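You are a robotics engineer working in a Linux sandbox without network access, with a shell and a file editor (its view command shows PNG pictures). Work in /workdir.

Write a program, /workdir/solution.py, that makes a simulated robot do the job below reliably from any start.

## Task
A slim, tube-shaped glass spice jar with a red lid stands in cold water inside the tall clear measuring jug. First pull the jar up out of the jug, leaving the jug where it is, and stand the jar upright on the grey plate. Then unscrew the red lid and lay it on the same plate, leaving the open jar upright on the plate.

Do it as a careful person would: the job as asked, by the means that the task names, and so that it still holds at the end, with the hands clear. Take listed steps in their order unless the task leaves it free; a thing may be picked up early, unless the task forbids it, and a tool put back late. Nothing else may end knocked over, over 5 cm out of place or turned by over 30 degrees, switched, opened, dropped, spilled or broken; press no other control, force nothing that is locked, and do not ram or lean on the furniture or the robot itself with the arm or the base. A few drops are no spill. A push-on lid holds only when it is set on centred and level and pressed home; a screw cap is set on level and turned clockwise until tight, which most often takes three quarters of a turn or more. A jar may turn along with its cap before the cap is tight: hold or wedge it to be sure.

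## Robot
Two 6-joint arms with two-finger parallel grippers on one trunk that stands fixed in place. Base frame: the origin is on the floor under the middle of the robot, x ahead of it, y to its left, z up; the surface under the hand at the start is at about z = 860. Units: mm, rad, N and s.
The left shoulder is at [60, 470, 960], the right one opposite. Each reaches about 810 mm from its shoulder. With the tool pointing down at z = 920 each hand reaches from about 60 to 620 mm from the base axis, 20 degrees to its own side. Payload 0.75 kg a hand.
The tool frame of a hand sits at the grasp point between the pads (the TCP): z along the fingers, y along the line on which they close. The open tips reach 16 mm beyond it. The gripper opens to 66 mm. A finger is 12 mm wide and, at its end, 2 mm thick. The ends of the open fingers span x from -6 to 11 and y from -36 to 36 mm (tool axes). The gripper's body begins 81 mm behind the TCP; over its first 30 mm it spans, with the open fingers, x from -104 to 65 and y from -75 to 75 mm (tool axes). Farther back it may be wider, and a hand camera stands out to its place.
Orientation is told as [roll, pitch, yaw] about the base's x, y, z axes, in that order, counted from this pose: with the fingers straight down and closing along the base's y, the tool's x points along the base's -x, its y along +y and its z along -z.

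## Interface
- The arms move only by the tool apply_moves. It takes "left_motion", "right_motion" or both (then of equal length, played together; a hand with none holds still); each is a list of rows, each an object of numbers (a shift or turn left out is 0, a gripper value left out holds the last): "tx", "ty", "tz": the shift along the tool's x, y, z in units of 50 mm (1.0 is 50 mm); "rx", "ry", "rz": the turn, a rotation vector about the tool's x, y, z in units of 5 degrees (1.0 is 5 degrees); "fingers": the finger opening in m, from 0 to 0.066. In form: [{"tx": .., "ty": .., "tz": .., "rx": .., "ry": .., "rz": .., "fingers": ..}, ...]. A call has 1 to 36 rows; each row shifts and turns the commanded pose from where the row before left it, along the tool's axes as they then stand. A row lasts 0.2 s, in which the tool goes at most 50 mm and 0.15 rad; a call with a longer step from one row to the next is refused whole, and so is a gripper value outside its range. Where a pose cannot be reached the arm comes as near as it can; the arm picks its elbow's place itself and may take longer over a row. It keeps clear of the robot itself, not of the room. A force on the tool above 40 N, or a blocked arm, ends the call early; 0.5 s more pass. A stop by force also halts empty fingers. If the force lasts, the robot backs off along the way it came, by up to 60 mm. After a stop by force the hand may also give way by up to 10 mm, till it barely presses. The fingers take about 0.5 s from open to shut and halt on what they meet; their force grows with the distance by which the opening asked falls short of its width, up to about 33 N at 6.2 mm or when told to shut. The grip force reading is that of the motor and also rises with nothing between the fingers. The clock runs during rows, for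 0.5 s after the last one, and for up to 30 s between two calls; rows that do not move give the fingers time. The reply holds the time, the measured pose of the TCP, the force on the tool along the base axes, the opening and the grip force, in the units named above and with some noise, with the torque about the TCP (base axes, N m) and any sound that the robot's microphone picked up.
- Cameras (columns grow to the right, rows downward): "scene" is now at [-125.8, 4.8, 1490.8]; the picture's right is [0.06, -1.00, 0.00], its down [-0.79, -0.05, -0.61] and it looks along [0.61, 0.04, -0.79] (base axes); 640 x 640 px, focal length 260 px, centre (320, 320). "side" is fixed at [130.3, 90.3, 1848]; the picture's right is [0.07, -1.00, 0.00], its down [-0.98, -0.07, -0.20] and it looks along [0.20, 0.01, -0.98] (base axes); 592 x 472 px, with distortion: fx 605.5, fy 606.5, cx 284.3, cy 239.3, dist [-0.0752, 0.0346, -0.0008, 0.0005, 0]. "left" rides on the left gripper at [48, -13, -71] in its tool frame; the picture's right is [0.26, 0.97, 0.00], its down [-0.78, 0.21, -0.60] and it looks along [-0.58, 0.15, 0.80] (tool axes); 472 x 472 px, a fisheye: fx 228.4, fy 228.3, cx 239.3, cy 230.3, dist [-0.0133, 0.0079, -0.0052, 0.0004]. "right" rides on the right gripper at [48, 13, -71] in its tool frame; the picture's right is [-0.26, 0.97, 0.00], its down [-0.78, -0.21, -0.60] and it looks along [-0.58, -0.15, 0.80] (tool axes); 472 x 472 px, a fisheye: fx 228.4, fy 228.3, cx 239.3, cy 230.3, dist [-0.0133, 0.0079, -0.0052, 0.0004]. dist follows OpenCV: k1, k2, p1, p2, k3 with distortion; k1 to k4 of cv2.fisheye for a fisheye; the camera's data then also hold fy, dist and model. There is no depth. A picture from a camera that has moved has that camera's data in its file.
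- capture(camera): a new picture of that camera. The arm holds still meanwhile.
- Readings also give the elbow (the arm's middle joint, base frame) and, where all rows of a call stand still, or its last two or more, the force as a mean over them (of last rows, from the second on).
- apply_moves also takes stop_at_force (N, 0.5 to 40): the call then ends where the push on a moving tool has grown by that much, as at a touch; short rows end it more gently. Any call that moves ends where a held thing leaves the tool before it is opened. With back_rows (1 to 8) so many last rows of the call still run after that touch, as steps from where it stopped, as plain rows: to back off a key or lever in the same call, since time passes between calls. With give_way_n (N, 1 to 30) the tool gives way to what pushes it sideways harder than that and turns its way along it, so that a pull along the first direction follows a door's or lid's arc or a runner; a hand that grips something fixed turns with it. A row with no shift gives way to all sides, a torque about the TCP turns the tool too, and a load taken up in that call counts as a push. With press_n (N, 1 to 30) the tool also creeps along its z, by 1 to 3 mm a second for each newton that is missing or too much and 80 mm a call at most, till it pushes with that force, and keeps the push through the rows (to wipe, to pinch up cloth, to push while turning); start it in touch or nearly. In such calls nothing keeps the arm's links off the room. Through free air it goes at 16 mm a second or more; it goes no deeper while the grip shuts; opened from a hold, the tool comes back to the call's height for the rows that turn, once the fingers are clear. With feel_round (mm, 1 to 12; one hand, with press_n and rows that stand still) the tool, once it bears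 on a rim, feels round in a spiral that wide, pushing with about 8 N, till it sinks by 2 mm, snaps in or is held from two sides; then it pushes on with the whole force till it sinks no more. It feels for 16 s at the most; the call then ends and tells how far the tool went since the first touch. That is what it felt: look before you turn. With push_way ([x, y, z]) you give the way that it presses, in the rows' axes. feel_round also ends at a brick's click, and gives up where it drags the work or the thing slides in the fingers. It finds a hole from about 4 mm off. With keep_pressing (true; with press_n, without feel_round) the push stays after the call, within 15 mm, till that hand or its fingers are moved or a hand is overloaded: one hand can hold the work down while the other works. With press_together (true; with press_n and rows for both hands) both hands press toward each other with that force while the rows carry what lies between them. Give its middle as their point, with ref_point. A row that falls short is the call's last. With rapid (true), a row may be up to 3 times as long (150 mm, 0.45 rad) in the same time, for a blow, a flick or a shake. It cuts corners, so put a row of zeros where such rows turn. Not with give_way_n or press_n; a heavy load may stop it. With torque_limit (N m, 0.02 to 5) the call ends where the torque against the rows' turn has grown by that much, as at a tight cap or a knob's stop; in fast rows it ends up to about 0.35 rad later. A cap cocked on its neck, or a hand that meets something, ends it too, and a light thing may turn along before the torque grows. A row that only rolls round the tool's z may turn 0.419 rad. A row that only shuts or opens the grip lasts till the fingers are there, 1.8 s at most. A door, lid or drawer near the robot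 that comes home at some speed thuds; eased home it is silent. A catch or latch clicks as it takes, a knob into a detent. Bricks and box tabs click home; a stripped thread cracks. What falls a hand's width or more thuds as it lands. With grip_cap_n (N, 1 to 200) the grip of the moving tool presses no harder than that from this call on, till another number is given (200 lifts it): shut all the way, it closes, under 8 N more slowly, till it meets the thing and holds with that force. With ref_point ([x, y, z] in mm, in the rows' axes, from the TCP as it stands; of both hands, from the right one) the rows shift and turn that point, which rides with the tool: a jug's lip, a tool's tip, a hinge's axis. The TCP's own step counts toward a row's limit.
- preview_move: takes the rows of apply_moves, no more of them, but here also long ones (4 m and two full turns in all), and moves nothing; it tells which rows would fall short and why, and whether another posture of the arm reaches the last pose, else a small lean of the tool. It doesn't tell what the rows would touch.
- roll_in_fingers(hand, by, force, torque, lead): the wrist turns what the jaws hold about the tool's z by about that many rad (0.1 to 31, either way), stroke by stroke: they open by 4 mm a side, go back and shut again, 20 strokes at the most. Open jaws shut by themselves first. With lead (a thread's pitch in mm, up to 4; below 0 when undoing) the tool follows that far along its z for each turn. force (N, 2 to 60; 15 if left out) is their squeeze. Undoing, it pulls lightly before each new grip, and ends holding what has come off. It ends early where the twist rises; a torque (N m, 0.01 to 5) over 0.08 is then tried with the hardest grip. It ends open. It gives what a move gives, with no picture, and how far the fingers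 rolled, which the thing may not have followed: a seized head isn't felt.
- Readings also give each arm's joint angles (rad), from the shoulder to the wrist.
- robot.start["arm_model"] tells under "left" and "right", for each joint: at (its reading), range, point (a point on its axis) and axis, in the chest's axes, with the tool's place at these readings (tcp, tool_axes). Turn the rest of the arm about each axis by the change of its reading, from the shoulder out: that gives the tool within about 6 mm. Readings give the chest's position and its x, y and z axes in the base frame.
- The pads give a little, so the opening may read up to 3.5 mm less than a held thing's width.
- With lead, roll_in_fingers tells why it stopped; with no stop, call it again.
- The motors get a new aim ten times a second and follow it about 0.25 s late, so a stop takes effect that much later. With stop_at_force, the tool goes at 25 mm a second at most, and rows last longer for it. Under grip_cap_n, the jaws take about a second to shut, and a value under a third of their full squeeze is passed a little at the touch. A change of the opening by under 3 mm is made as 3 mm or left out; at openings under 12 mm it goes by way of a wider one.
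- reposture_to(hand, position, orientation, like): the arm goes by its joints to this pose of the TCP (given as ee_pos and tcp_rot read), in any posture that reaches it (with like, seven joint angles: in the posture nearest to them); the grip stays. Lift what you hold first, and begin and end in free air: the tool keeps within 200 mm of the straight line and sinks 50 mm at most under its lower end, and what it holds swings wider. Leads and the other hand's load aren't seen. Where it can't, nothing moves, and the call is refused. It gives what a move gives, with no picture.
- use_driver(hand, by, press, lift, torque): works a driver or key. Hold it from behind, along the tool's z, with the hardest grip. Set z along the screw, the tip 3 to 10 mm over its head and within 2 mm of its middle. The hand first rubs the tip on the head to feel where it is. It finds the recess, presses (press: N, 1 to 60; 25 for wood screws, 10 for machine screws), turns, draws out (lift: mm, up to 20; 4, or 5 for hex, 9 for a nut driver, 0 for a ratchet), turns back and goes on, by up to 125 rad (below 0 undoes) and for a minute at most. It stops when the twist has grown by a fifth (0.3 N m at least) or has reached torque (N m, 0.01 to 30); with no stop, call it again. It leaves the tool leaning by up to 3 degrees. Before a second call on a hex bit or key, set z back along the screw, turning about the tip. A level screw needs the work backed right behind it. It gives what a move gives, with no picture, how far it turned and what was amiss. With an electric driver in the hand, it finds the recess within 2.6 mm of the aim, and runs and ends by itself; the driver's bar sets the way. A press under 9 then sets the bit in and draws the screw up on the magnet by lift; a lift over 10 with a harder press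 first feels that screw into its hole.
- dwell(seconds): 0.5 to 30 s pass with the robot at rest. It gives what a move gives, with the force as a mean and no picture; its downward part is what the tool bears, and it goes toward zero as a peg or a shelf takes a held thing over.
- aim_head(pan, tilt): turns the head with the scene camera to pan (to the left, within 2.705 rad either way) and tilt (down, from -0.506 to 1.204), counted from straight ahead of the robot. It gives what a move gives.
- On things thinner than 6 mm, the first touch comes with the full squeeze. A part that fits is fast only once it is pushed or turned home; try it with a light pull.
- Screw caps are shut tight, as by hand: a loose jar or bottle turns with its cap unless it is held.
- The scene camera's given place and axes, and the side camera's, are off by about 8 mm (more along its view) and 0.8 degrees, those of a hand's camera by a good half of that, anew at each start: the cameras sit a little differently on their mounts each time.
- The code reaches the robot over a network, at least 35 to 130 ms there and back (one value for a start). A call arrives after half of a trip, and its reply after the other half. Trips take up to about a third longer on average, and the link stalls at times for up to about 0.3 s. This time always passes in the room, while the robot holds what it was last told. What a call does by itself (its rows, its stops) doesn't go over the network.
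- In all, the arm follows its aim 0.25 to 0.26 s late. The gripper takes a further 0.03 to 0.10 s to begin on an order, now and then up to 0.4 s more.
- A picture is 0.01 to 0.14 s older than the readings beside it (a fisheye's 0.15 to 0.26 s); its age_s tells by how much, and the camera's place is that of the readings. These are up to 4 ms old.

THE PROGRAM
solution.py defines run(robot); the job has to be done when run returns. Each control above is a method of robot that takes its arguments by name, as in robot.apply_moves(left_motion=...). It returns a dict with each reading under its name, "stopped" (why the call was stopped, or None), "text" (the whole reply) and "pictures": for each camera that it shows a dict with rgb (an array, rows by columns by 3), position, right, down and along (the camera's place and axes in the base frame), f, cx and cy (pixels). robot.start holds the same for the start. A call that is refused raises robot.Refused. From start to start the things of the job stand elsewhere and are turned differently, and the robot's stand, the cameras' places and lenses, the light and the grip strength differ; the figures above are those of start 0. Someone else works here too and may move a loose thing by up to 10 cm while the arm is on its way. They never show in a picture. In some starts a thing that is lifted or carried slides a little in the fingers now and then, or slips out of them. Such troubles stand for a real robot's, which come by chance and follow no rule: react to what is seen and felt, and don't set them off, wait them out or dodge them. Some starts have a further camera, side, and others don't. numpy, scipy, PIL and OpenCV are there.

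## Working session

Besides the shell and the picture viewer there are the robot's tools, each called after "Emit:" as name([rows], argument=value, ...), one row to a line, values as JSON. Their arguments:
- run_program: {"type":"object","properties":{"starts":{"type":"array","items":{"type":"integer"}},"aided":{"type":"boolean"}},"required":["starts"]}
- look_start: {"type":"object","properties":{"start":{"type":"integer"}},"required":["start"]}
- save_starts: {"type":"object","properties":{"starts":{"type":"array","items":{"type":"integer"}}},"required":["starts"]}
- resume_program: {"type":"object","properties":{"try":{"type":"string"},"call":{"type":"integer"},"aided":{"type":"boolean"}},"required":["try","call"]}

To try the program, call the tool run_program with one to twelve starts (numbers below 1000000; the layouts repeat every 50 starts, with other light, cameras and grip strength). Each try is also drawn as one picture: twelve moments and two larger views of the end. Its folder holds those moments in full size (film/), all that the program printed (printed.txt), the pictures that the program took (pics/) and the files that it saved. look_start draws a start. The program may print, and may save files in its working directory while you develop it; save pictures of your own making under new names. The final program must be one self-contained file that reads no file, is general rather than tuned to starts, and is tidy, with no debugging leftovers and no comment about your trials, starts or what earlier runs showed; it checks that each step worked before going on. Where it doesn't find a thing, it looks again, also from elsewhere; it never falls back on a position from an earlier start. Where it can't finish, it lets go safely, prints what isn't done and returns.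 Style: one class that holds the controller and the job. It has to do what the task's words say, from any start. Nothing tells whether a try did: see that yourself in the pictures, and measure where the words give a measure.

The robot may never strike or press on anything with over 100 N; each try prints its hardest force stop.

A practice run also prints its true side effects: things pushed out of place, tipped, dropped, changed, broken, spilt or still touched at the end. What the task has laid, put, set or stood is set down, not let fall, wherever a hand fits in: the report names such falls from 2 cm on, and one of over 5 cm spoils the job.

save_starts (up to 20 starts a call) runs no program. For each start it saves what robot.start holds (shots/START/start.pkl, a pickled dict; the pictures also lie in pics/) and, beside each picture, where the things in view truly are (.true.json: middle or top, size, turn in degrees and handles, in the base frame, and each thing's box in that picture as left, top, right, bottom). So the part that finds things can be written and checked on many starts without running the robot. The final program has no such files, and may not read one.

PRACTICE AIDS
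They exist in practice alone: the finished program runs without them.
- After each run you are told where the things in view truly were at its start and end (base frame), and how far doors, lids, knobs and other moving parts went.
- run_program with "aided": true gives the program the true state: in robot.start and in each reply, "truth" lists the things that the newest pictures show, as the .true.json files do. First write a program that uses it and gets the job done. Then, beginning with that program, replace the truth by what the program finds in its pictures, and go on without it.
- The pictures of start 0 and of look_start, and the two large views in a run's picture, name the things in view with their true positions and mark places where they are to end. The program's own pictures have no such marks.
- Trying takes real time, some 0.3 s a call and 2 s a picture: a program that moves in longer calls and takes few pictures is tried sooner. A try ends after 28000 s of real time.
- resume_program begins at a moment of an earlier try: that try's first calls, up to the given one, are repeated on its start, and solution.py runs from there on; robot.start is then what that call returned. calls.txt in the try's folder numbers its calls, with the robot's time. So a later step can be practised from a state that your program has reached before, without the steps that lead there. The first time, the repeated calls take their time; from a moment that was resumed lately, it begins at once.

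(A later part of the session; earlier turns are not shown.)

```bash
cd /workdir && cat src/core.py
```

```text
"""Pull the spice jar out of the jug, stand it on the plate, unscrew its lid and lay the lid beside it.

Lengths are in mm, angles in rad. A pose is (position, axes). A jar is (middle of the lid's top, axis).
"""
from types import SimpleNamespace

import cv2
import numpy as np
from scipy.ndimage import map_coordinates
from scipy.optimize import least_squares
from scipy.spatial.transform import Rotation

HANDS = ("left", "right")
UP = np.array([0.0, 0.0, 1.0])
TOOL_DOWN = np.diag([-1.0, 1.0, -1.0])

# The things. Round shapes are rings of (depth under the lid's top, radius).
JAR_HEIGHT, LID_HEIGHT, THREAD_PITCH = 103.0, 18.0, 4.0
LID = ((0.0, 17.8), (1.5, 19.3), (18.0, 19.3))
SPICE = ((96.0, 20.5), (99.7, 20.2))
JUG_FLOOR_Z, JUG_RIM_Z, WATER_DEPTH, WATER_RADIUS = 864.0, 1005.0, 57.0, 52.0
PLATE_RADIUS, PLATE_FLOOR_Z, PLATE_RIM_Z = 99.7, 866.5, 880.0
WORK_AREA, WORK_RADIUS, LYING_Z = np.array([430.0, 0.0, 0.0]), 480.0, 888.0

# The robot. Finger edges are (from, to, samples, bright side) in the tool's axes, with the fingers shut.
LINK, ARM_REACH, WRIST_TO_TCP, PAD_X = 303.0, 570.0, 200.0, 3.6
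CARRY_Z, BODY_DEPTH, JUG_LEAN, STROKE = JUG_RIM_Z + 28, 30.0, 0.1, 5.5
BEFORE_CHEST = np.array([200.0, 0.0, 957.0])
FINGER_EDGES = (
    ((-1.2, 0.2, 16.0), (-21.4, 5.7, -40.0), 16, 1),
    ((8.4, 2.4, 16.0), (14.8, 15.4, -15.0), 12, -1),
    ((7.0, 0.2, 16.0), (0.2, 0.2, 16.0), 5, 1),
)
FINGER_CORNERS = np.array([(21, 27, -31), (-20, 5.3, -35), (-1.2, 2.4, 16), (8.4, 2.4, 16)])
CAMERA_PLACE, CAMERA_CORNER = np.array([48.2, -12.8, -71.2]), np.array([65.0, 0.0, -85.0])
CAMERA_AXES = np.array([[0.2562, 0.9666, 0.0], [-0.7758, 0.2056, -0.5966], [-0.5767, 0.1529, 0.8026]])
COMPASS = np.exp(2j * np.pi * np.arange(60) / 60).view(float).reshape(-1, 2)


def norm(v):
    return np.linalg.norm(v, axis=-1)


def unit(v):
    return v / norm(v)[..., None]


def at_height(point, z):
    return np.array([point[0], point[1], z])


def turn(rotvec):
    return Rotation.from_rotvec(rotvec).as_matrix()


def turn_between(a, b):
    return Rotation.from_matrix(b @ a.T).as_rotvec()


def nearest_rotation(m):
    u, _, vt = np.linalg.svd(m)
    return u @ vt


def leaning(heading, lean, axis=UP):
    """Tool axes that point down along an axis, with the tips swung toward the heading by lean."""
    y = unit(np.cross(axis, heading))
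    z = np.cross(y, axis) * np.sin(lean) - axis * np.cos(lean)
    return np.column_stack([np.cross(y, z), y, z])


def pads_at(point, axes):
    return point - PAD_X * axes[:, 0], axes


def ring(centre, radius, axis=UP, count=90):
    a = unit(np.cross(axis, [0.3, 0.9, 0.1]))
    t = np.linspace(0, 2 * np.pi, count, endpoint=False)[:, None]
    return centre + radius * (np.cos(t) * a + np.sin(t) * np.cross(axis, a))


def sample(image, uv):
    return map_coordinates(image, [uv[..., 1], uv[..., 0]], order=1, mode="nearest")


def to_pixels(view, local):
    k = view.dist
    if view.fisheye:
        r = np.hypot(local[..., 0], local[..., 1]) + 1e-9
        t = np.arctan2(r, local[..., 2])
        bent = t * np.polyval([k[3], k[2], k[1], k[0], 1.0], np.minimum(t, 1.6) ** 2)
        return local[..., :2] * (bent / r)[..., None] * view.f + view.centre
    x, y = np.moveaxis(local[..., :2] / np.maximum(local[..., 2:], 1e-6), -1, 0)
    r2 = x * x + y * y
    gain = np.polyval([k[4], k[1], k[0], 1.0], np.minimum(r2, 1.5))
    bent = [x * gain + 2 * k[2] * x * y + k[3] * (r2 + 2 * x * x),
            y * gain + 2 * k[3] * x * y + k[2] * (r2 + 2 * y * y)]
    return np.stack(bent, -1) * view.f + view.centre


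def project(view, points):
    return to_pixels(view, (points - view.position) @ view.axes)


def rays(view, uv):
    wanted = (np.asarray(uv, float) - view.centre) / view.f
    flat = wanted.copy()
    for _ in range(10):
        if view.fisheye:
            t = norm(flat)[..., None] + 1e-9
            local = np.concatenate([flat * np.sin(t) / t, np.cos(t)], -1)
        else:
            local = np.concatenate([flat, np.ones_like(flat[..., :1])], -1)
        flat += wanted - (to_pixels(view, local) - view.centre) / view.f
    return unit(local) @ view.axes.T


def on_level(view, uv, z):
    way = rays(view, uv)
    return view.position + way * (z - view.position[2]) / np.minimum(way[..., 2:], -1e-3)


def outline(view, top, axis, shape):
    """The outermost pixel of a round shape in each direction of the compass."""
    uv = project(view, np.vstack([ring(top - axis * depth, radius, axis) for depth, radius in shape]))
    return uv[(uv @ COMPASS.T).argmax(0)]


def red_edge(view, rim, gap):
    """How well rims lie on the edge of something red, across a gap that points outward."""
    return np.clip(sample(view.red, rim - gap) - sample(view.red, rim + gap), -0.1, 0.25).mean(-1)


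def robust_fit(misses, start, doubt):
    """Parameters that make most of the misses small, each held toward zero as far as its doubt is small."""
    def costs(change):
        miss = misses(change)
        return np.r_[np.sign(miss) * np.sqrt(np.log1p(miss ** 2)), change / doubt]
    return least_squares(costs, start, x_scale=np.minimum(doubt, 10.0)).x


class Unfinished(Exception):
    pass


class JarJob:
    def __init__(self, robot):
        self.robot = robot
        self.state = dict(robot.start)
        self.fixed_cameras = {camera: np.array(picture["position"], float)
                              for camera, picture in robot.start["pictures"].items() if camera not in HANDS}
        self.plate = self.jug = self.plumb = self.lid_offset = self.seat = self.worker = self.holder = None
        self.stood, self.lid_off, self.plate_lost, self.failures = False, False, False, 0
        self.arm = {}
        for hand, side in zip(HANDS, (1, -1)):
            flip = np.array([1, side, 1])
            self.arm[hand] = SimpleNamespace(
                side=side, other=HANDS[side > 0], load=None, load_height=None, calibrated=False,
                shoulder=np.add(robot.start["chest position"], robot.start["arm_model"][hand]["point"][1]),
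                camera_place=CAMERA_PLACE * flip,
                camera_axes=nearest_rotation((CAMERA_AXES * flip * [[side], [1], [1]]).T))
            self.forget_aim(hand)

    # ---- Moving

    def call(self, control, **args):
        reply = getattr(self.robot, control)(**args)
        self.state.update(reply)
        return reply

    def pose(self, hand):
        axes = Rotation.from_euler("xyz", self.state[hand + "_tcp_rot"]).as_matrix() @ TOOL_DOWN
        return np.array(self.state[hand + "_ee_pos"], float), axes

    def opening(self, hand):
        return self.state[hand + "_opening"]

    def forget_aim(self, hand):
        arm = self.arm[hand]
        arm.aim, arm.lead, arm.twist = self.pose(hand), np.zeros(3), np.eye(3)

    def aim_for(self, hand, position, axes):
        """The command that brings the soft arm to a pose."""
        arm = self.arm[hand]
        return position + arm.lead, arm.twist @ axes

    def rows(self, hand, aims, step):
        position, axes = self.arm[hand].aim
        rows = []
        for goal, goal_axes in aims:
            spin = turn_between(axes, goal_axes)
            count = int(max(norm(goal - position) / step, norm(spin) / 0.12)) + 1
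            for _ in range(count):
                values = np.r_[axes.T @ (goal - position) / 50, np.degrees(axes.T @ spin) / 5] / count
                rows.append(dict(zip(("tx", "ty", "tz", "rx", "ry", "rz"), values.tolist())))
                axes = turn(spin / count) @ axes
            position = goal
        self.arm[hand].aim = position, axes
        return rows

    def play(self, hand, rows, **options):
        for first in range(0, len(rows), 36):
            reply = self.call("apply_moves", **{hand + "_motion": rows[first:first + 36]}, **options)
            trouble = reply["stopped"] or next((key for key in reply if "out of reach" in key), None)
            if trouble:
                self.forget_aim(hand)
                raise Unfinished(trouble)

    def move(self, hand, path, step=25.0):
        self.play(hand, self.rows(hand, [self.aim_for(hand, *pose) for pose in path], step))

    def wound_back(self, hand, position, axes):
        """A command from which every joint reaches the given one with its friction taken up the same way."""
        shoulder, wrist = self.arm[hand].shoulder, position - WRIST_TO_TCP * axes[:, 2]
        span, hinge = wrist - shoulder, np.cross(UP, self.outward(hand, wrist))
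        elbow = shoulder + span / 2 + np.sqrt(max(LINK ** 2 - span @ span / 4, 0)) * unit(np.cross(span, hinge))
        fold = 0.022 if axes[2, 2] > -0.5 else -0.022
        lift = 0.028 + 0.035 * norm(span[:2]) / 1000
        for point, spin in ((wrist, -0.01 * hinge), (elbow, fold * hinge), (shoulder, -lift * hinge), (shoulder, 0.01 * UP)):
            position, axes = point + turn(spin) @ (position - point), turn(spin) @ axes
        return position, axes

    def settle(self, hand, position, axes, within=2.0, step=25.0, via=()):
        """Go to a pose, and correct the command until the hand really is there."""
        arm = self.arm[hand]
        for _ in range(4):
            aim = self.aim_for(hand, position, axes)
            rows = self.rows(hand, [self.aim_for(hand, *pose) for pose in via] + [self.wound_back(hand, *aim)], step)
            self.play(hand, rows + [{}, {}] + self.rows(hand, [aim], 10.0) + [{}])
            now, now_axes = self.pose(hand)
            arm.lead, arm.twist, via = aim[0] - now, aim[1] @ now_axes.T, ()
            if norm(arm.lead) > 45:
                self.forget_aim(hand)
                raise Unfinished(f"the {hand} arm is held up")
            if norm(now - position) < within and norm(turn_between(now_axes, axes)) < 0.025:
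                return

    def ease_to(self, hand, position, axes):
        """Go a short way to a pose where there is no room to overshoot, and make up for what falls short."""
        self.move(hand, [(position, axes)], 8.0)
        for _ in range(2):
            short = np.clip(position - self.pose(hand)[0], -4, [4, 4, 0])
            if norm(short) > 2.0:
                self.arm[hand].lead += short
                self.move(hand, [(position, axes)], 4.0)

    def swing(self, hand, position, axes):
        """Go by the joints: the only way between pointing down and pointing sideways, past the straight wrist."""
        like = np.array(self.state[hand + "_joint angles"]) * [1, 1, 0, 1, 0, 0, 0]
        orientation = Rotation.from_matrix(axes @ TOOL_DOWN).as_euler("xyz")
        stopped = self.call("reposture_to", hand=hand, position=position.tolist(),
                            orientation=orientation.tolist(), like=like.tolist())["stopped"]
        self.forget_aim(hand)
        if stopped:
            raise Unfinished(stopped)
        self.arm[hand].aim = position, axes

    def fingers(self, hand, width, force=200):
        self.play(hand, [{"fingers": width / 1000}, {}], grip_cap_n=force)

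    def outward(self, hand, point):
        return unit((point - self.arm[hand].shoulder) * [1, 1, 0])

    def distance(self, hand, point):
        return norm((point - self.arm[hand].shoulder)[:2])

    def drawn_in(self, hand, point, distance):
        """The point, drawn toward the shoulder until it lies within a distance of it."""
        return point - self.outward(hand, point) * max(self.distance(hand, point) - distance, 0)

    def nearest_hand(self, point):
        return min(HANDS, key=lambda hand: self.distance(hand, point))

    def sideways(self, hand):
        return self.state[hand + "_joint angles"][5] < 0.3

    def reaching(self, hand, point, axes, tool_point=(PAD_X, 0, 0)):
        """The pose with a point of the tool at a place, tilted toward the shoulder as far as the arm's reach needs."""
        hinge = np.cross(self.outward(hand, point), UP)
        for tilt in np.arange(0, 1.0, 0.01):
            tilted = turn(hinge * tilt) @ axes
            position = point - tilted @ tool_point
            if norm(position - WRIST_TO_TCP * tilted[:, 2] - self.arm[hand].shoulder) < ARM_REACH:
                return position, tilted
        raise Unfinished(f"the {hand} hand does not reach far enough")

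    def from_above(self, hand, point, lean=0.0, axis=UP):
        return self.reaching(hand, point, leaning(self.outward(hand, point), lean, axis))

    def rest_pose(self, hand):
        return self.from_above(hand, self.arm[hand].shoulder + [200, -110 * self.arm[hand].side, 160])

    def turning_pose(self, hand, toward):
        return self.from_above(hand, self.arm[hand].shoulder + self.outward(hand, toward) * 270 + UP * 150)

    def rise(self, hand):
        """Draw a hand that points down straight up, off what is between its fingers and out of the jug."""
        position, axes = self.pose(hand)
        places = position + np.outer((0.15, 0.4, 0.7, 1), UP * max(65, JUG_RIM_Z + 60 - position[2]))
        path = [self.reaching(hand, place, axes, np.zeros(3)) for place in places]
        self.move(hand, path + [self.from_above(hand, places[-1])], 15.0)

    def back_off(self, hand):
        """Draw a hand that points sideways back, off what is between its fingers."""
        position, axes = self.pose(hand)
        back = np.clip(self.distance(hand, position) - 320, 0, 100) * unit(at_height(axes[:, 2], 0))
        self.move(hand, [(position + UP * 8, axes), (position - back + UP * 25, axes)], 15.0)

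    def withdraw(self, hand):
        """Take an empty hand to its place of rest."""
        if self.sideways(hand):
            if self.pose(hand)[0][2] < 1050:
                self.back_off(hand)
                position, axes = self.pose(hand)
                self.move(hand, [(at_height(position, 1035), axes)], 15.0)
            self.swing(hand, *self.turning_pose(hand, self.pose(hand)[0]))
        elif self.pose(hand)[0][2] < 1090:
            self.rise(hand)
        self.move(hand, [self.rest_pose(hand)], 35.0)

    # ---- Seeing

    def look(self, camera):
        return self.make_view(camera, self.robot.capture(camera=camera)["pictures"][camera])

    def make_view(self, camera, picture):
        rgb = np.asarray(picture["rgb"], np.float32)
        r, g, b = np.moveaxis(cv2.GaussianBlur(rgb, (0, 0), 0.8), -1, 0)
        orange, crimson = np.maximum(g - b, 0), np.maximum(b - g, 0)
        view = SimpleNamespace(
            camera=camera, rgb=rgb, grey=(r + g + b) / 3, red=np.maximum(r - g - orange - 8 * crimson, 0) / (r + 40),
            hidden=np.pad(np.zeros_like(r[2:, 2:]), 1, constant_values=1),
            fisheye=picture.get("model") == "fisheye", dist=picture.get("dist", np.zeros(5)),
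            f=np.array([picture["f"], picture.get("fy", picture["f"])]), centre=np.array([picture["cx"], picture["cy"]]),
            position=np.array(picture["position"], float),
            axes=nearest_rotation(np.array([picture["right"], picture["down"], picture["along"]], float).T))
        if camera in HANDS:
            arm, (position, axes) = self.arm[camera], self.pose(camera)
            if not arm.calibrated and not arm.load:
                self.calibrate(view)
            view.position, view.axes = position + axes @ arm.camera_place, axes @ arm.camera_axes
            view.hidden = np.maximum(view.hidden, self.own_hand(view))
        return view

    def own_hand(self, view):
        """The pixels of a hand camera that show its own hand, or nothing."""
        arm = self.arm[view.camera]
        mask = np.ones(view.grey.shape, np.uint8)
        cv2.circle(mask, tuple(view.centre.astype(int).tolist()), 243, 0, -1)
        blade = [(-1.2, 0, 16), (8.4, 0, 16), (8.4, 2.4, 16), (14.8, 15.4, -15), (20, 5, -30), (20, 22, -30), (-24, 6, -46)]
        knuckle = [(x, y, z) for x, z in ((21, -31), (29, -40), (29, -50), (22, -66), (-24, -66), (-24, -46)) for y in (5.5, 27)]
        parts = [np.add(part, [0, self.opening(view.camera) / 2, 0]) * [1, side, 1] for part in (blade, knuckle) for side in (-1, 1)]
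        parts.append(np.array([(x, y, z) for x in (-24, 20) for y in (-75, 75) for z in (-64, -66)]))
        parts.append(np.array([(x, y, z) for x in (-104, 0) for y in (-75, 75) for z in (-66, -110)]))
        for corners in parts:
            lines = np.linspace(corners[:, None], corners[None], 12).reshape(12, -1, 3)
            uv = np.round(to_pixels(view, (lines - arm.camera_place) @ arm.camera_axes)).astype(np.int32)
            part = np.zeros_like(mask)
            cv2.polylines(part, list(np.ascontiguousarray(uv.transpose(1, 0, 2))), False, 1)
            cv2.drawContours(mask, cv2.findContours(part, cv2.RETR_EXTERNAL, cv2.CHAIN_APPROX_SIMPLE)[0], -1, 1, -1)
        return cv2.dilate(mask, np.ones((7, 7), np.uint8))

    def calibrate(self, view):
        """Find where a camera sits on its hand from the edges of the fingers."""
        arm = self.arm[view.camera]
        points, ways, signs = [], [], []
        for side in (-1, 1):
            for a, b, count, sign in FINGER_EDGES:
                a, b = (np.add(p, [0, self.opening(view.camera) / 2, 0]) * [1, side, 1] for p in (a, b))
                points.append(np.linspace(a, b, count + 1)[1:])
                ways += [unit(b - a)] * count
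                signs += [-side * sign] * count
        points, nominal = np.vstack(points), CAMERA_PLACE * [1, arm.side, 1]

        def pixels(place, shift=0.0):
            return to_pixels(view, (points + shift - place[..., None, :]) @ arm.camera_axes)

        along = unit(pixels(nominal, np.array(ways)) - pixels(nominal))
        out = along[:, ::-1] * [1, -1] * np.array(signs)[:, None]
        light, span = np.log(view.grey + 30), np.arange(-13.0, 13.1)
        places = nominal + np.stack(np.meshgrid(span, span, span), -1).reshape(-1, 3)
        uv = pixels(places)
        place = places[np.clip(sample(light, uv + 2.5 * out) - sample(light, uv - 2.5 * out), -0.3, 0.5).sum(1).argmax()]
        for _ in range(2):
            probes = pixels(place)[:, None] + out[:, None] * np.arange(-4, 4.1, 0.25)[:, None]
            rise = sample(view.grey, probes + 0.7 * out[:, None]) - sample(view.grey, probes - 0.7 * out[:, None])
            edges, seen = probes[np.arange(len(probes)), rise.argmax(1)], rise.max(1) > 10
            fit = least_squares(lambda p: ((edges - pixels(p)) * out).sum(1) * seen, place, loss="cauchy", f_scale=0.5)
            place = fit.x
        if np.mean(seen & (np.abs(fit.fun) < 1.0)) > 0.7:
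            arm.camera_place, arm.calibrated = place, True

    def red_blobs(self, view, place, within):
        """Places at the height of a given one where a red patch has the size of the lid, the nearest first."""
        found = []
        for level in (0.25, 0.12):
            for patch in cv2.findContours((view.red > level).astype(np.uint8), cv2.RETR_LIST, cv2.CHAIN_APPROX_NONE)[0]:
                hull = cv2.moments(cv2.convexHull(patch))
                if hull["m00"] > 25:
                    centre = np.array([hull["m10"], hull["m01"]]) / hull["m00"]
                    top = on_level(view, centre, place[2] - LID_HEIGHT / 2) + UP * LID_HEIGHT / 2
                    area = cv2.contourArea(outline(view, top, UP, LID).astype(np.float32))
                    if 0.4 * area < hull["m00"] < 1.7 * area and all(norm(top - other) > 8 for other in found):
                        found.append(top)
        found = [top for top in found if norm(top - place) < within and self.distance(self.nearest_hand(top), top) < 720]
        return sorted(found, key=lambda top: norm(top - place))

    def nudged(self, view, point, rim, facing, spread):
        """The point, shifted across the view so that the facing part of its rim lies on the edge of something red."""
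        distance = norm(point - view.position)
        scale = view.f[0] / distance
        span = np.linspace(-spread, spread, 2 * int(spread) + 1) * scale
        shifts = np.stack(np.meshgrid(span, span), -1).reshape(-1, 1, 2)
        best = red_edge(view, rim[facing] + shifts, max(2.0 * scale, 1.5) * COMPASS[facing]).argmax()
        middle = project(view, point)
        before, after = rays(view, [middle, middle + shifts[best, 0]])
        return point + distance * (after - before)

    def fit_red(self, view, top, axis, shape, height_doubt, sway=0.001):
        """Fit a round shape to red edges: its top, its axis and the share of its free outline that agrees."""
        def placed(change):
            return top + change[:3], turn([*change[3:], 0]) @ axis

        def misses(change):
            return ((edges - outline(view, *placed(change), shape)) * COMPASS).sum(1)

        change, scale = np.zeros(5), view.f[0] / norm(top - view.position)
        doubt = np.array([12, 12, height_doubt, sway, sway])
        for reach in (5.0, 3.0, 1.5):
            offsets = np.linspace(-1, 1, 61)[:, None] * max(reach * scale, 2.5)
            probes = outline(view, *placed(change), shape)[:, None] + COMPASS[:, None] * offsets
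            fall = sample(view.red, probes - COMPASS[:, None]) - sample(view.red, probes + COMPASS[:, None])
            edges = probes[np.arange(len(probes)), fall.argmax(1)]
            free = sample(view.hidden, edges) == 0
            seen = free & (fall.max(1) > 0.04)
            change = robust_fit(lambda c: misses(c) * seen / max(0.5, 0.15 * reach * scale), change, doubt)
        return *placed(change), np.sum(seen & (np.abs(misses(change)) < 1.3)) / max(free.sum(), 25)

    def see_lid(self, view, guesses):
        """The top and the axis of a lid close to the hand, from the guess at them that fits best, or None."""
        fits = [self.fit_red(view, self.nudged(view, top, outline(view, top, axis, LID), slice(None), 12.0), axis, LID, 8)
                for top, axis in guesses]
        top, axis, share = max(fits, key=lambda fit: fit[2])
        return (top, axis) if share > 0.55 else None

    def spot_lid(self, view, place, within):
        """The top and the axis of the upright lid at about the height of a place, within a distance of it, or None."""
        best, best_score = None, 1.15
        for blob in self.red_blobs(view, place, within):
            guess = self.nudged(view, blob, outline(view, blob, UP, LID), slice(None), 12.0)
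            top, axis, share = self.fit_red(view, guess, UP, LID, 8, sway=0.4)
            rim = outline(view, top, axis, LID)
            inside, outside = (np.median(sample(view.red, rim + (rim - rim.mean(0)) * gap)) for gap in (-0.25, 0.3))
            score = share + 2 * inside - 8 * outside
            if score > best_score and top[2] > place[2] - 32:
                best, best_score = guess, score
        if best is not None:
            return self.fit_red(view, best, UP, LID, 8 if norm(best - view.position) < 165 else 0.5)[:2]

    def see_jar(self, view, top, axis, spread, least_share=0.4):
        """The whole jar near where it is expected, seen from its side by its lid and its spice, or None."""
        for reach in (spread, 6.0):
            foot = top - axis * JAR_HEIGHT
            upper = COMPASS @ (project(view, top) - project(view, foot)) > 0
            rim = outline(view, top, axis, LID + SPICE)
            top, foot = self.nudged(view, top, rim, upper, reach), self.nudged(view, foot, rim, ~upper, reach + 5)
            scale, axis = np.clip(JAR_HEIGHT / norm(top - foot), 0.85, 1.15), unit(top - foot)
            top = view.position + (top - view.position) * scale
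        top, axis, share = self.fit_red(view, top, axis, LID + SPICE, 8, sway=0.05)
        return (top, axis) if share > least_share else None

    def spot_fallen(self, view, place, within):
        """The jar lying near a place, or None: two red ends, of which the spice is the more orange."""
        def orange(middle):
            uv = project(view, np.array([ring(middle, radius) for radius in (5, 10, 15, 20)]))
            r, g, b = (sample(view.rgb[..., k], uv) for k in range(3))
            return np.average((g - b) / np.maximum(r - g, 20), weights=sample(view.red, uv) ** 2 + 1e-9)

        ways = np.pad(COMPASS, ((0, 0), (0, 1)))
        for blob in self.red_blobs(view, at_height(place, LYING_Z + LID_HEIGHT / 2), within):
            end = blob - UP * LID_HEIGHT / 2
            red = sample(view.red, project(view, end + ways[:, None] * np.arange(75, 101, 5)[:, None]))
            axis = -ways[red.sum(1).argmax()]
            seen = self.see_jar(view, end + axis * LID_HEIGHT / 2, axis, 12.0, least_share=0.8)
            if seen:
                top, axis = seen
                foot = top - axis * JAR_HEIGHT
                if abs(top[2] - LYING_Z) < 45 and norm(((top + foot) / 2 - self.jug)[:2]) > 68:
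                    return seen if orange(foot + axis * 8) > orange(top - axis * 8) else (foot, -axis)

    def spot_jar(self, view, place, within):
        """The jar near a place, or None. Once it has been handled, it may be lying."""
        return self.jug is not None and self.spot_fallen(view, place, within) or self.spot_lid(view, place, within)

    def see_water(self, view, top):
        """The middle of the water's surface round the jar, by its dark edge, or None."""
        span = np.arange(-45, 46, 1.5)
        centres = top + np.stack(np.meshgrid(span, span, -WATER_DEPTH), -1).reshape(-1, 3)
        rings = np.array([ring(0, WATER_RADIUS + offset, count=48) for offset in (-1.5, 2)])
        uv = project(view, centres[:, None, None] + rings)
        light = sample(np.log(view.grey + 30), uv)
        rise = (light[:, 1] - light[:, 0]) * (sample(view.hidden, uv).max(1) == 0)
        best = np.clip(rise, -0.03, 0.1).sum(1).argmax()
        return centres[best] if np.mean(rise[best] > 0.025) > 0.65 else None

    def sees_mouth(self, view, top):
        """Whether the open jar's mouth, a ring of glints, shows near where it is expected."""
        span = np.arange(-16, 17, 2.0)
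        shifts = np.stack(np.meshgrid(span, span, 0), -1).reshape(-1, 1, 1, 3)
        rings = np.array([ring(top, radius, count=36) for radius in range(12, 21)])
        light = sample(np.log(view.grey + 30), project(view, rings + shifts))
        return np.mean(np.ptp(light, axis=1) > 0.1, axis=1).max() > 0.7

    def round_places(self, view, near, spread):
        """The places at the height of the plate's rim that look most like a circle of its size."""
        span = np.arange(-spread - 130, spread + 130, 3.0)
        grid = np.dstack([*np.meshgrid(near[0] + span, near[1] + span), np.full((len(span),) * 2, PLATE_RIM_Z)])
        uv = project(view, grid)
        light = cv2.GaussianBlur(sample(np.log(view.grey + 30), uv), (0, 0), 0.8)
        slope = cv2.Sobel(light, cv2.CV_64F, 1, 0) + 1j * cv2.Sobel(light, cv2.CV_64F, 0, 1)
        edges = slope ** 2 / (np.abs(slope) ** 2 + 0.15 ** 2) * (sample(view.hidden, uv) == 0)
        steps = np.arange(-120, 121, 3.0)
        spoke = steps + 1j * steps[:, None]
        band = np.exp(-0.5 * ((np.abs(spoke) - PLATE_RADIUS) / 3) ** 2)
        kernel = band * np.exp(2j * np.angle(spoke)) / band.sum()
        score = sum(cv2.filter2D(part(edges), -1, part(kernel)) for part in (np.real, np.imag))
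        peaks = (score == cv2.dilate(score, np.ones((9, 9)))) & (norm((grid - near)[..., :2]) < spread)
        return grid[peaks][np.argsort(-score[peaks])[:4]]

    def fit_plate(self, view, centre):
        """Fit the plate's rim: its middle, and the share of it that has an edge and plain grey inside."""
        def rim(change, radius=PLATE_RADIUS):
            return project(view, ring(centre + change[:3], radius, turn([*change[3:], 0]) @ UP))

        def misses(change):
            return ((edges - rim(change)) * out).sum(1)

        doubt = np.array([300, 300, 5, 0.04, 0.04] if view.camera in HANDS else [300, 300, 2, 0.003, 0.003])
        light, change = np.log(view.grey + 30), np.zeros(5)
        for reach in (12.0, 6.0, 3.0):
            points = rim(change)
            out = unit(np.roll(points, 1, 0) - np.roll(points, -1, 0))[:, ::-1] * [1, -1]
            reaches = np.maximum(np.abs(((rim(change, PLATE_RADIUS + reach) - points) * out).sum(1)), 2)
            probes = points[:, None] + out[:, None] * np.outer(reaches, np.linspace(-1, 1, 41))[..., None]
            contrast = np.abs(sample(light, probes + out[:, None]) - sample(light, probes - out[:, None]))
            edges = probes[np.arange(len(probes)), contrast.argmax(1)]
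            free = sample(view.hidden, edges) == 0
            seen = free & (contrast.max(1) > 0.04)
            change = robust_fit(lambda c: misses(c) * seen / 0.7, change, doubt)
        good = seen & (np.abs(misses(change)) < 1.0)
        inside = np.array([rim(change, radius) for radius in (55, 70, 90)])
        colour = np.stack([sample(view.rgb[..., k], inside) for k in range(3)])
        tone, around = sample(light, inside), sample(light, rim(change, PLATE_RADIUS + 18))
        if good.any():
            usual = np.median(tone[:, good])
            plain = (np.ptp(colour, axis=0) < 0.3 * colour.max(0) + 5) & (np.abs(tone - usual) < 0.17)
            good &= (plain.sum(0) >= 2) & (0.05 < np.percentile(around[good], 85) - usual < 1.0)
        return centre + change[:3], good.sum() / max(free.sum(), 65)

    def see_plate(self, view, near, spread=140, least_share=0.3):
        """The middle of the plate's floor, or None."""
        fits = [self.fit_plate(view, centre) for centre in self.round_places(view, near, spread)]
        centre, share = max(fits, key=lambda fit: fit[1], default=(None, 0))
        return centre - UP * (PLATE_RIM_Z - PLATE_FLOOR_Z) if share > least_share else None
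```

```bash
cd /workdir && cat src/job.py | head -420
```

```text
    def survey(self):
        """Views of the counter: from the fixed cameras, then from the free hands at several places."""
        for camera in self.fixed_cameras:
            yield self.look(camera)
        for x, y in ((340, 220), (340, 40), (430, 130)):
            for hand in HANDS:
                point = np.array([x, y * self.arm[hand].side, 1150.0])
                if not self.arm[hand].load and norm((point - self.pose(self.arm[hand].other)[0])[:2]) > 220:
                    self.withdraw(hand)
                    self.settle(hand, *self.from_above(hand, point), within=10, step=35.0)
                    view = self.look(hand)
                    self.withdraw(hand)
                    yield view

    def find_plate(self):
        for view in self.survey():
            plate = self.see_plate(view, WORK_AREA, WORK_RADIUS, least_share=0.45)
            if plate is not None:
                self.plate, self.plate_lost = plate, False
                return
        raise Unfinished("the plate is not found")

    def hover(self, hand, point):
        """A view of a point from above, with the hand clear of the jug and the jar."""
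        above = at_height(point, JUG_RIM_Z + 72 + 15 * self.failures) - self.outward(hand, point) * 25
        self.settle(hand, *self.from_above(hand, self.drawn_in(hand, above, 470)), within=8, step=35.0)
        return self.look(hand)

    def find(self, spot, z):
        """Bring the nearest free hand over what spot finds at a height: that hand, the lid's top and its axis, or None."""
        for view in self.survey():
            guess = spot(view, at_height(WORK_AREA, z), WORK_RADIUS)
            if guess:
                hand = self.worker if self.lid_off else self.nearest_hand(guess[0])
                seen = spot(self.hover(hand, guess[0]), at_height(guess[0], z), 150)
                if seen:
                    return hand, *seen
                self.withdraw(hand)

    # ---- Holding

    def gripping(self, hand):
        return 28 < self.opening(hand) < 46

    def grip(self, hand, top, axis, height=JAR_HEIGHT, widest=46.0):
        self.fingers(hand, 0)
        if not self.gripping(hand) or self.opening(hand) > widest:
            raise Unfinished(f"the {hand} hand has no clean grip")
        self.arm[hand].load_height = height
        self.note_load(hand, top, axis)

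    def note_load(self, hand, top, axis):
        position, axes = self.pose(hand)
        self.arm[hand].load = axes.T @ (top - position), axes.T @ axis

    def held(self, hand):
        position, axes = self.pose(hand)
        top, axis = self.arm[hand].load
        return position + axes @ top, axes @ axis

    def let_go(self, hand, width=66):
        self.arm[hand].load = None
        self.fingers(hand, width)

    def check_lid(self, hand):
        """Make sure that the lid is in the hand, and note where it has slid to."""
        if not self.gripping(hand):
            raise Unfinished(f"the {hand} hand has lost its load")
        top, axis = self.held(hand)
        seen = self.see_lid(self.look(hand), [(top - axis * slide, axis) for slide in (0, 12, 24)])
        if seen:
            self.note_load(hand, *seen)

    def check_jar(self, hand):
        """Note how the jar has slid and swivelled between the pads of a hand that holds it from the side."""
        view, (position, axes), (top, axis) = self.look(hand), self.pose(hand), self.arm[hand].load
        length = (top[0] - PAD_X) / axis[0]
        grips = [position + axes @ [PAD_X, 0, top[2] - axis[2] * length + depth] for depth in (-4, 0, 4)]
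        ways = [axes @ turn([0, -pitch, 0]) @ unit(axis * [1, skew, 1])
                for pitch in np.arange(-0.2, 0.5, 0.05) for skew in (0, 0.5, 1)]
        jars = [(grip + way * (length - slide), way) for grip in grips for way in ways for slide in range(-8, 30, 2)]
        scores = red_edge(view, np.array([outline(view, *jar, LID + SPICE) for jar in jars]), 4 * COMPASS)
        if scores.max() > 0.08:
            self.note_load(hand, *jars[scores.argmax()])

    def way_in(self, hand, point):
        """The heading in which a hand comes at a point. One that points sideways swerves until it clears the jug."""
        for swerve in np.arange(0, 0.7, 0.05) * self.arm[hand].side:
            heading = turn(UP * swerve) @ self.outward(hand, point)
            if not self.sideways(hand) or norm((point - 140 * heading - self.jug)[:2]) > 170:
                break
        return heading

    def carrying(self, hand, foot, heading=None):
        """The pose that has the load's foot at a place, as upright as the arm's reach and the camera's housing allow."""
        top, axis = self.arm[hand].load
        heading = self.way_in(hand, foot) if heading is None else heading
        upright = leaning(heading, 0) @ leaning(np.cross([0, 1, 0], axis), 0, axis).T
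        tool_point = top - axis * self.arm[hand].load_height
        clearance = (upright @ (CAMERA_CORNER - tool_point))[2]
        if clearance < 16:
            upright = turn(np.cross(UP, heading) * min((16 - clearance) / 100, 0.25)) @ upright
        return self.reaching(hand, foot, upright, tool_point)

    def foot(self, hand):
        top, axis = self.held(hand)
        return top - axis * self.arm[hand].load_height

    def carry(self, hand, foot, within=8.0):
        """Carry the load to a place, staying at its height for as long as the arm is not stretched."""
        near = self.drawn_in(hand, at_height(foot, max(self.foot(hand)[2], foot[2])), 470)
        self.settle(hand, *self.carrying(hand, foot), within, via=[self.carrying(hand, near)])

    def lift(self, hand, way=UP):
        """Raise the load straight up until its foot is above the jug's rim."""
        foot, axes = self.foot(hand), self.pose(hand)[1]
        tool_point = axes.T @ (foot - self.pose(hand)[0])
        places = foot + np.outer((0.15, 0.45, 0.75, 1), way * (CARRY_Z - foot[2]))
        path = [self.reaching(hand, place, axes, tool_point) for place in places]
        self.settle(hand, *path[-1], within=10, step=15.0, via=path[:-1])

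    def close_in(self, hand, top, axes, pose_at, stages):
        """Lower the open fingers round the lid, aiming anew from a picture at each stage. Gives its top and axis."""
        across = pose_at(top)[1][:, 1]
        way = unit(axes[0] - across * (axes[0] @ across))
        for height, within, width in stages:
            for _ in range(3):
                self.settle(hand, *pose_at(top + way * height), within, 20.0 if height > 60 else 10.0)
                if abs(self.opening(hand) - width) > 3:
                    self.fingers(hand, width)
                expected, seen = top, self.see_lid(self.look(hand), [(top, axis) for axis in axes])
                if seen is None:
                    raise Unfinished("the lid is not where it was")
                top = seen[0]
                if norm(top - expected) < max(7, height / 5):
                    break
        return seen

    def pick_up(self, hand, top, depth, height=JAR_HEIGHT):
        """Take the jar, or the loose lid, from above with the pads at a depth under its top, and lift it."""
        farthest = self.plate + self.outward(hand, self.plate) * 35 + UP * 75
        lean = np.arccos(min(-self.from_above(hand, farthest)[1][2, 2], 1.0))
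        top, _ = self.close_in(hand, top, [UP], lambda point: self.from_above(hand, point, lean), ((68, 5, 60), (22, 2, 60)))
        self.ease_to(hand, *self.from_above(hand, top - UP * depth, lean))
        self.grip(hand, top, UP, height)
        self.lift(hand)
        self.check_lid(hand)

    def look_into_jug(self, hand, top):
        """A view into the jug, the lid's top, and how far that lies off the jug's middle."""
        self.settle(hand, *self.from_above(hand, top + UP * 68, JUG_LEAN), within=5)
        view = self.look(hand)
        seen = self.spot_lid(view, top, 150)
        water = seen and self.see_water(view, seen[0])
        if water is None:
            raise Unfinished("the jar is not seen in the jug")
        top = seen[0]
        if self.plumb is None:
            self.plumb = unit(top - water) if norm((top - water)[:2]) < 10 else UP
        self.jug = water + self.plumb * (WATER_DEPTH - JAR_HEIGHT)
        return view, top, at_height(top - water - self.plumb * WATER_DEPTH, 0)

    def way_into_jug(self, hand, top, axis, offset):
        """The tool's axes with which the fingers keep square to the lid and as far as may be from the jug's wall."""
        def cost(tool):
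            position, axes = self.reaching(hand, top, tool)
            spokes = position + corners @ axes.T - (top - offset)
            return norm(np.cross(spokes, self.plumb)).max() + 25 * max(abs(axes[:, 1] @ axis) - 0.1, 0)

        corners = np.vstack([(FINGER_CORNERS + [0, 23, 0]) * [1, side, 1] for side in (-1, 1)])
        headings = [turn(UP * roll) @ self.outward(hand, top) for roll in np.linspace(-2.7, 2.7, 55)]
        return min((leaning(heading, lean, self.plumb) for heading in headings for lean in (0, 0.1, 0.2, 0.3)), key=cost)

    def pull_out(self, hand, top):
        """Take the jar by its lid, with the fingers narrow and clear of the jug's wall, and lift it out."""
        def pose_at(point):
            return self.reaching(hand, point - tool[:, 0] * (tool[:, 0] @ offset) / 7, tool)

        view, top, offset = self.look_into_jug(hand, top)
        if norm(offset) < 6:
            axes, stages = [self.plumb], ((26, 3, 53), (20, 2, 48), (10, 2, 43))
            tool = leaning(self.outward(hand, top), JUG_LEAN, self.plumb)
        else:
            axes = [unit(self.plumb + offset * tilt) for tilt in (0, 0.012, 0.018)]
            stages = (68, 5, 46), (32, 2, 46), (23, 1.5, 46)
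            tool = self.way_into_jug(hand, top, max(axes, key=lambda a: self.fit_red(view, top, a, LID, 8)[2]), offset)
        top, axis = self.close_in(hand, top, axes, pose_at, stages)
        self.ease_to(hand, *pose_at(top + self.plumb * (2.5 + 5 * abs(tool[:, 0] @ self.plumb))))
        self.grip(hand, top, axis, widest=40.5)
        self.lift(hand, unit(self.plumb - offset / 200))
        self.move(hand, [self.carrying(hand, self.foot(hand))])
        self.check_lid(hand)

    def grip_body(self, hand, top, axis, pose_at):
        """Come at the jar across its axis, aiming anew from a picture at two distances, and grip it."""
        for back, within, spread in ((85, 5, 50.0), (45, 2, 10.0)):
            self.settle(hand, *pose_at(top, axis, back), within, 15.0)
            seen = self.see_jar(self.look(hand), top, axis, spread)
            if seen is None:
                raise Unfinished(f"the {hand} hand does not see the jar")
            top, axis = seen
        self.ease_to(hand, *pose_at(top, axis, 0))
        self.grip(hand, top, axis)

    def pick_up_fallen(self, hand, top, axis):
        """Take the lying jar by its middle, with the tips toward its foot and the hand away from the jug, and lift it."""
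        def pose_at(top, axis, back):
            point = top - axis * 48
            to_jug = at_height(self.jug - point, 0)
            shaft = unit(UP - unit(to_jug) * np.clip((210 - norm(to_jug)) / 150, 0, 0.25))
            lean = np.clip(shaft @ axis - 0.22, -0.3, 0)
            return self.reaching(hand, point + UP * (back + 3), leaning(heading, lean, shaft))

        outward = self.outward(hand, top - axis * 48)
        heading = turn(UP * np.clip(np.arctan2(np.cross(outward, axis)[2], outward @ axis), -2.85, 2.85)) @ outward
        self.move(hand, [pose_at(top, axis, 170)])
        self.grip_body(hand, top, axis, pose_at)
        self.lift(hand)

    def turn_upright(self, hand):
        """Swing a hand that has picked up the lying jar from pointing down to pointing sideways."""
        heading = self.outward(hand, BEFORE_CHEST)
        self.move(hand, [self.turning_pose(hand, BEFORE_CHEST)])
        self.swing(hand, BEFORE_CHEST - heading * 70 + UP * 60, leaning(heading, 1.35))
        self.check_jar(hand)

    def share(self, giver, height, pitch):
        """Hold the jar before the chest, and let the other hand grip its body from the side."""
        def pose_at(top, axis, back):
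            point = top - axis * (JAR_HEIGHT - height)
            axes = leaning(self.outward(hand, point), np.pi / 2 - pitch, axis)
            return point - axes @ [PAD_X, 0, back], axes

        hand = self.arm[giver].other
        foot = BEFORE_CHEST + [0, 60 * self.arm[giver].side, 0]
        heading = -self.outward(hand, foot)
        self.move(giver, [self.carrying(giver, foot + UP * 80 - heading * 110, heading)])
        self.move(hand, [self.turning_pose(hand, foot)], 35.0)
        self.swing(hand, *pose_at(foot + UP * JAR_HEIGHT, UP, 115))
        self.settle(giver, *self.carrying(giver, foot, heading), within=5)
        self.check_lid(giver)
        self.grip_body(hand, *self.held(giver), pose_at)

    def set_down(self, hand, spot, width=66):
        """Lower the load in small steps until it is held up from below, and let go."""
        position, axes = self.carrying(hand, spot)
        heights = [np.inf, np.inf]
        for asked in np.arange(33, -37, -3.0):
            self.move(hand, [(position + UP * asked, axes)], 3.5)
            heights.append(self.pose(hand)[0][2] - position[2])
            if heights[-1] - asked > (4 if heights[-3] - heights[-1] < 1.2 else 13):
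                self.move(hand, [(position + UP * (heights[-1] - 1), axes)], 3.5)
                return self.let_go(hand, width)
        raise Unfinished("nothing is felt under the load")

    def follow_plate(self, view):
        plate = self.see_plate(view, self.plate)
        if plate is None:
            self.plate_lost = True
            raise Unfinished("the plate is not where it was")
        self.plate = plate

    def find_plate_anew(self, hand):
        """If the plate was lost from sight, draw the load back out of the cameras' way and search for it."""
        if self.plate_lost:
            self.carry(hand, self.drawn_in(hand, at_height(self.foot(hand), CARRY_Z), 330))
            self.find_plate()

    def lookout(self, hand):
        """The place for the load's foot from which the hand's camera sees the plate past the load."""
        for back in range(130, -20, -10):
            foot = self.plate - self.outward(hand, self.plate) * back + UP * (183 - self.arm[hand].load_height)
            position, axes = self.carrying(hand, foot)
            way = axes.T @ (self.plate - position) - CAMERA_PLACE
            if way[0] > -0.22 * way[2]:
                break
        return foot

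    def place_from_above(self, hand, choose_spot):
        """Set the load down on the plate, at the spot that choose_spot picks from a view of it."""
        self.carry(hand, self.lookout(hand))
        spot = None
        for _ in range(4):
            view = self.look(hand)
            self.follow_plate(view)
            aimed_at, spot = spot, choose_spot(view)
            self.settle(hand, *self.carrying(hand, spot + UP * 38), within=2.5, step=15.0)
            if aimed_at is not None and norm(spot - aimed_at) < 20:
                return self.set_down(hand, spot)
        raise Unfinished("the plate does not keep still")

    def place_from_side(self, hand):
        """Stand the jar on the middle of the plate, steered by a fixed camera that sees both."""
        for camera, place in self.fixed_cameras.items():
            sight = place - self.plate
            self.settle(hand, *self.carrying(hand, self.plate + sight / sight[2] * (JAR_HEIGHT + 45) - UP * JAR_HEIGHT), within=8)
            self.check_jar(hand)
            view, top = self.look(camera), self.held(hand)[0]
            plate, lids = self.see_plate(view, self.plate), self.red_blobs(view, top, 75)
            if plate is not None and lids:
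                break
        else:
            self.plate_lost = True
            raise Unfinished("no camera sees both the jar and the plate")
        for _ in range(3):
            self.plate, spot = plate, plate + top - lids[0]
            self.settle(hand, *self.carrying(hand, spot + UP * 38), within=3, step=15.0)
            plate = self.see_plate(self.look(camera), plate)
            if plate is None or norm(plate - self.plate) < 12:
                return self.set_down(hand, spot)
        raise Unfinished("the plate does not keep still")

    def inspect(self, height):
        """Look at the plate from above: the view, and the top of the lid that is expected at a height over it."""
        view = self.hover(self.worker, self.plate)
        self.follow_plate(view)
        seen = self.spot_lid(view, self.plate + UP * height, 48)
        if seen is None:
            raise Unfinished("the lid is not seen over the plate's floor")
        return view, seen[0]

    # ---- The job

    def reaches_plate_upright(self, hand):
        if self.sideways(hand) or self.distance(hand, self.plate) > 680:
            return False
        return (self.carrying(hand, self.plate)[1] @ self.arm[hand].load[1])[2] > np.cos(0.06)

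    def fetch_jar(self):
        """Take the jar out of the jug, or from wherever it has slipped to. Gives the hand that has it."""
        self.find_plate()
        found = self.find(self.spot_jar, JUG_FLOOR_Z + JAR_HEIGHT)
        if not found:
            raise Unfinished("the jar is not found")
        hand, top, axis = found
        if axis[2] < 0.5:
            self.pick_up_fallen(hand, top, axis)
        elif self.jug is not None and norm((top - self.jug)[:2]) > 110:
            self.pick_up(hand, top, depth=-3)
        else:
            self.pull_out(hand, top)
        return hand

    def stand_jar(self):
        """Pull the jar out of the jug and stand it on the plate, by way of the other hand if the plate is too far."""
        hand = next((hand for hand in HANDS if self.arm[hand].load), None) or self.fetch_jar()
        if self.held(hand)[1][2] < 0.5:
            self.turn_upright(hand)
        self.find_plate_anew(hand)
        if self.reaches_plate_upright(hand):
            self.place_from_above(hand, lambda view: self.plate - self.outward(hand, self.plate) * 10)
        else:
            if not self.sideways(hand):
                self.share(hand, height=53, pitch=0.27)
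                self.let_go(hand)
                self.withdraw(hand)
                hand = self.arm[hand].other
            self.place_from_side(hand)
        self.withdraw(hand)
        self.worker = self.nearest_hand(self.plate)
        self.holder = self.arm[self.worker].other
        self.jar_on_plate()

    def jar_on_plate(self):
        """The top of the jar that stands on the plate. Where it is not seen so, it has to be stood there again."""
        self.stood = False
        top = self.inspect(JAR_HEIGHT)[1]
        self.stood = True
        return top

    def seated_top(self):
        """Where the worker finds the lid's top on the jar in the holder's hand."""
        return self.held(self.holder)[0] + self.seat.offset

    def hold_jar(self):
        """Get the jar into the holder's hand, and note the pose in which the worker can take it back."""
        worker, holder = self.worker, self.holder
        if not self.arm[worker].load:
            self.pick_up(worker, self.jar_on_plate(), BODY_DEPTH)
        self.share(worker, height=30, pitch=0.03)
        (top, axis), axes = self.held(worker), self.pose(worker)[1]
        self.seat = SimpleNamespace(offset=top - self.held(holder)[0], axis=axis, axes=axes)
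        self.let_go(worker, 60)
        top, _ = self.close_in(worker, top, [axis], lambda point: pads_at(point, axes), [(10, 2, 56)])
        self.seat.offset = top - self.held(holder)[0]

    def turn_lid(self):
        """Grip the lid with the wrist wound up, and turn it back in one long stroke."""
        hand, top, axis = self.worker, self.seated_top(), self.seat.axis
        square = leaning(self.outward(hand, top), 0, axis)
        wound = square @ turn([0, 0, STROKE / 2])
        self.move(hand, [(top + axis * 35, axes) for axes in (self.pose(hand)[1], square, wound)])
        top, _ = self.close_in(hand, top, [axis], lambda point: (point, wound), [(20, 2, 56), (3, 2, 56)])
        self.grip(hand, top, axis, LID_HEIGHT)
        position, axes = self.pose(hand)
        rise = axis * THREAD_PITCH * STROKE / (2 * np.pi)
        self.move(hand, [(position + rise * share, axes @ turn([0, 0, -STROKE * share])) for share in (0.25, 0.5, 0.75, 1)])

    def lid_lifts(self):
        """Pull lightly at the lid, and go back if it does not part from the jar."""
        position, axes = self.pose(self.worker)
        gap = self.held(self.worker)[0] - self.seated_top()
        self.move(self.worker, [(position + self.seat.axis * 16, axes)], 3.0)
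        if (self.held(self.worker)[0] - self.seated_top() - gap) @ self.seat.axis > 8:
            return True
        self.move(self.worker, [(position, axes)], 5.0)
        return False

    def unscrew(self):
        if not self.stood:
            self.stand_jar()
        hand = self.worker
        if not self.arm[self.holder].load:
            self.hold_jar()
        for _ in range(4):
            if not self.arm[hand].load:
                self.turn_lid()
            if self.lid_lifts():
                self.lid_off = True
```

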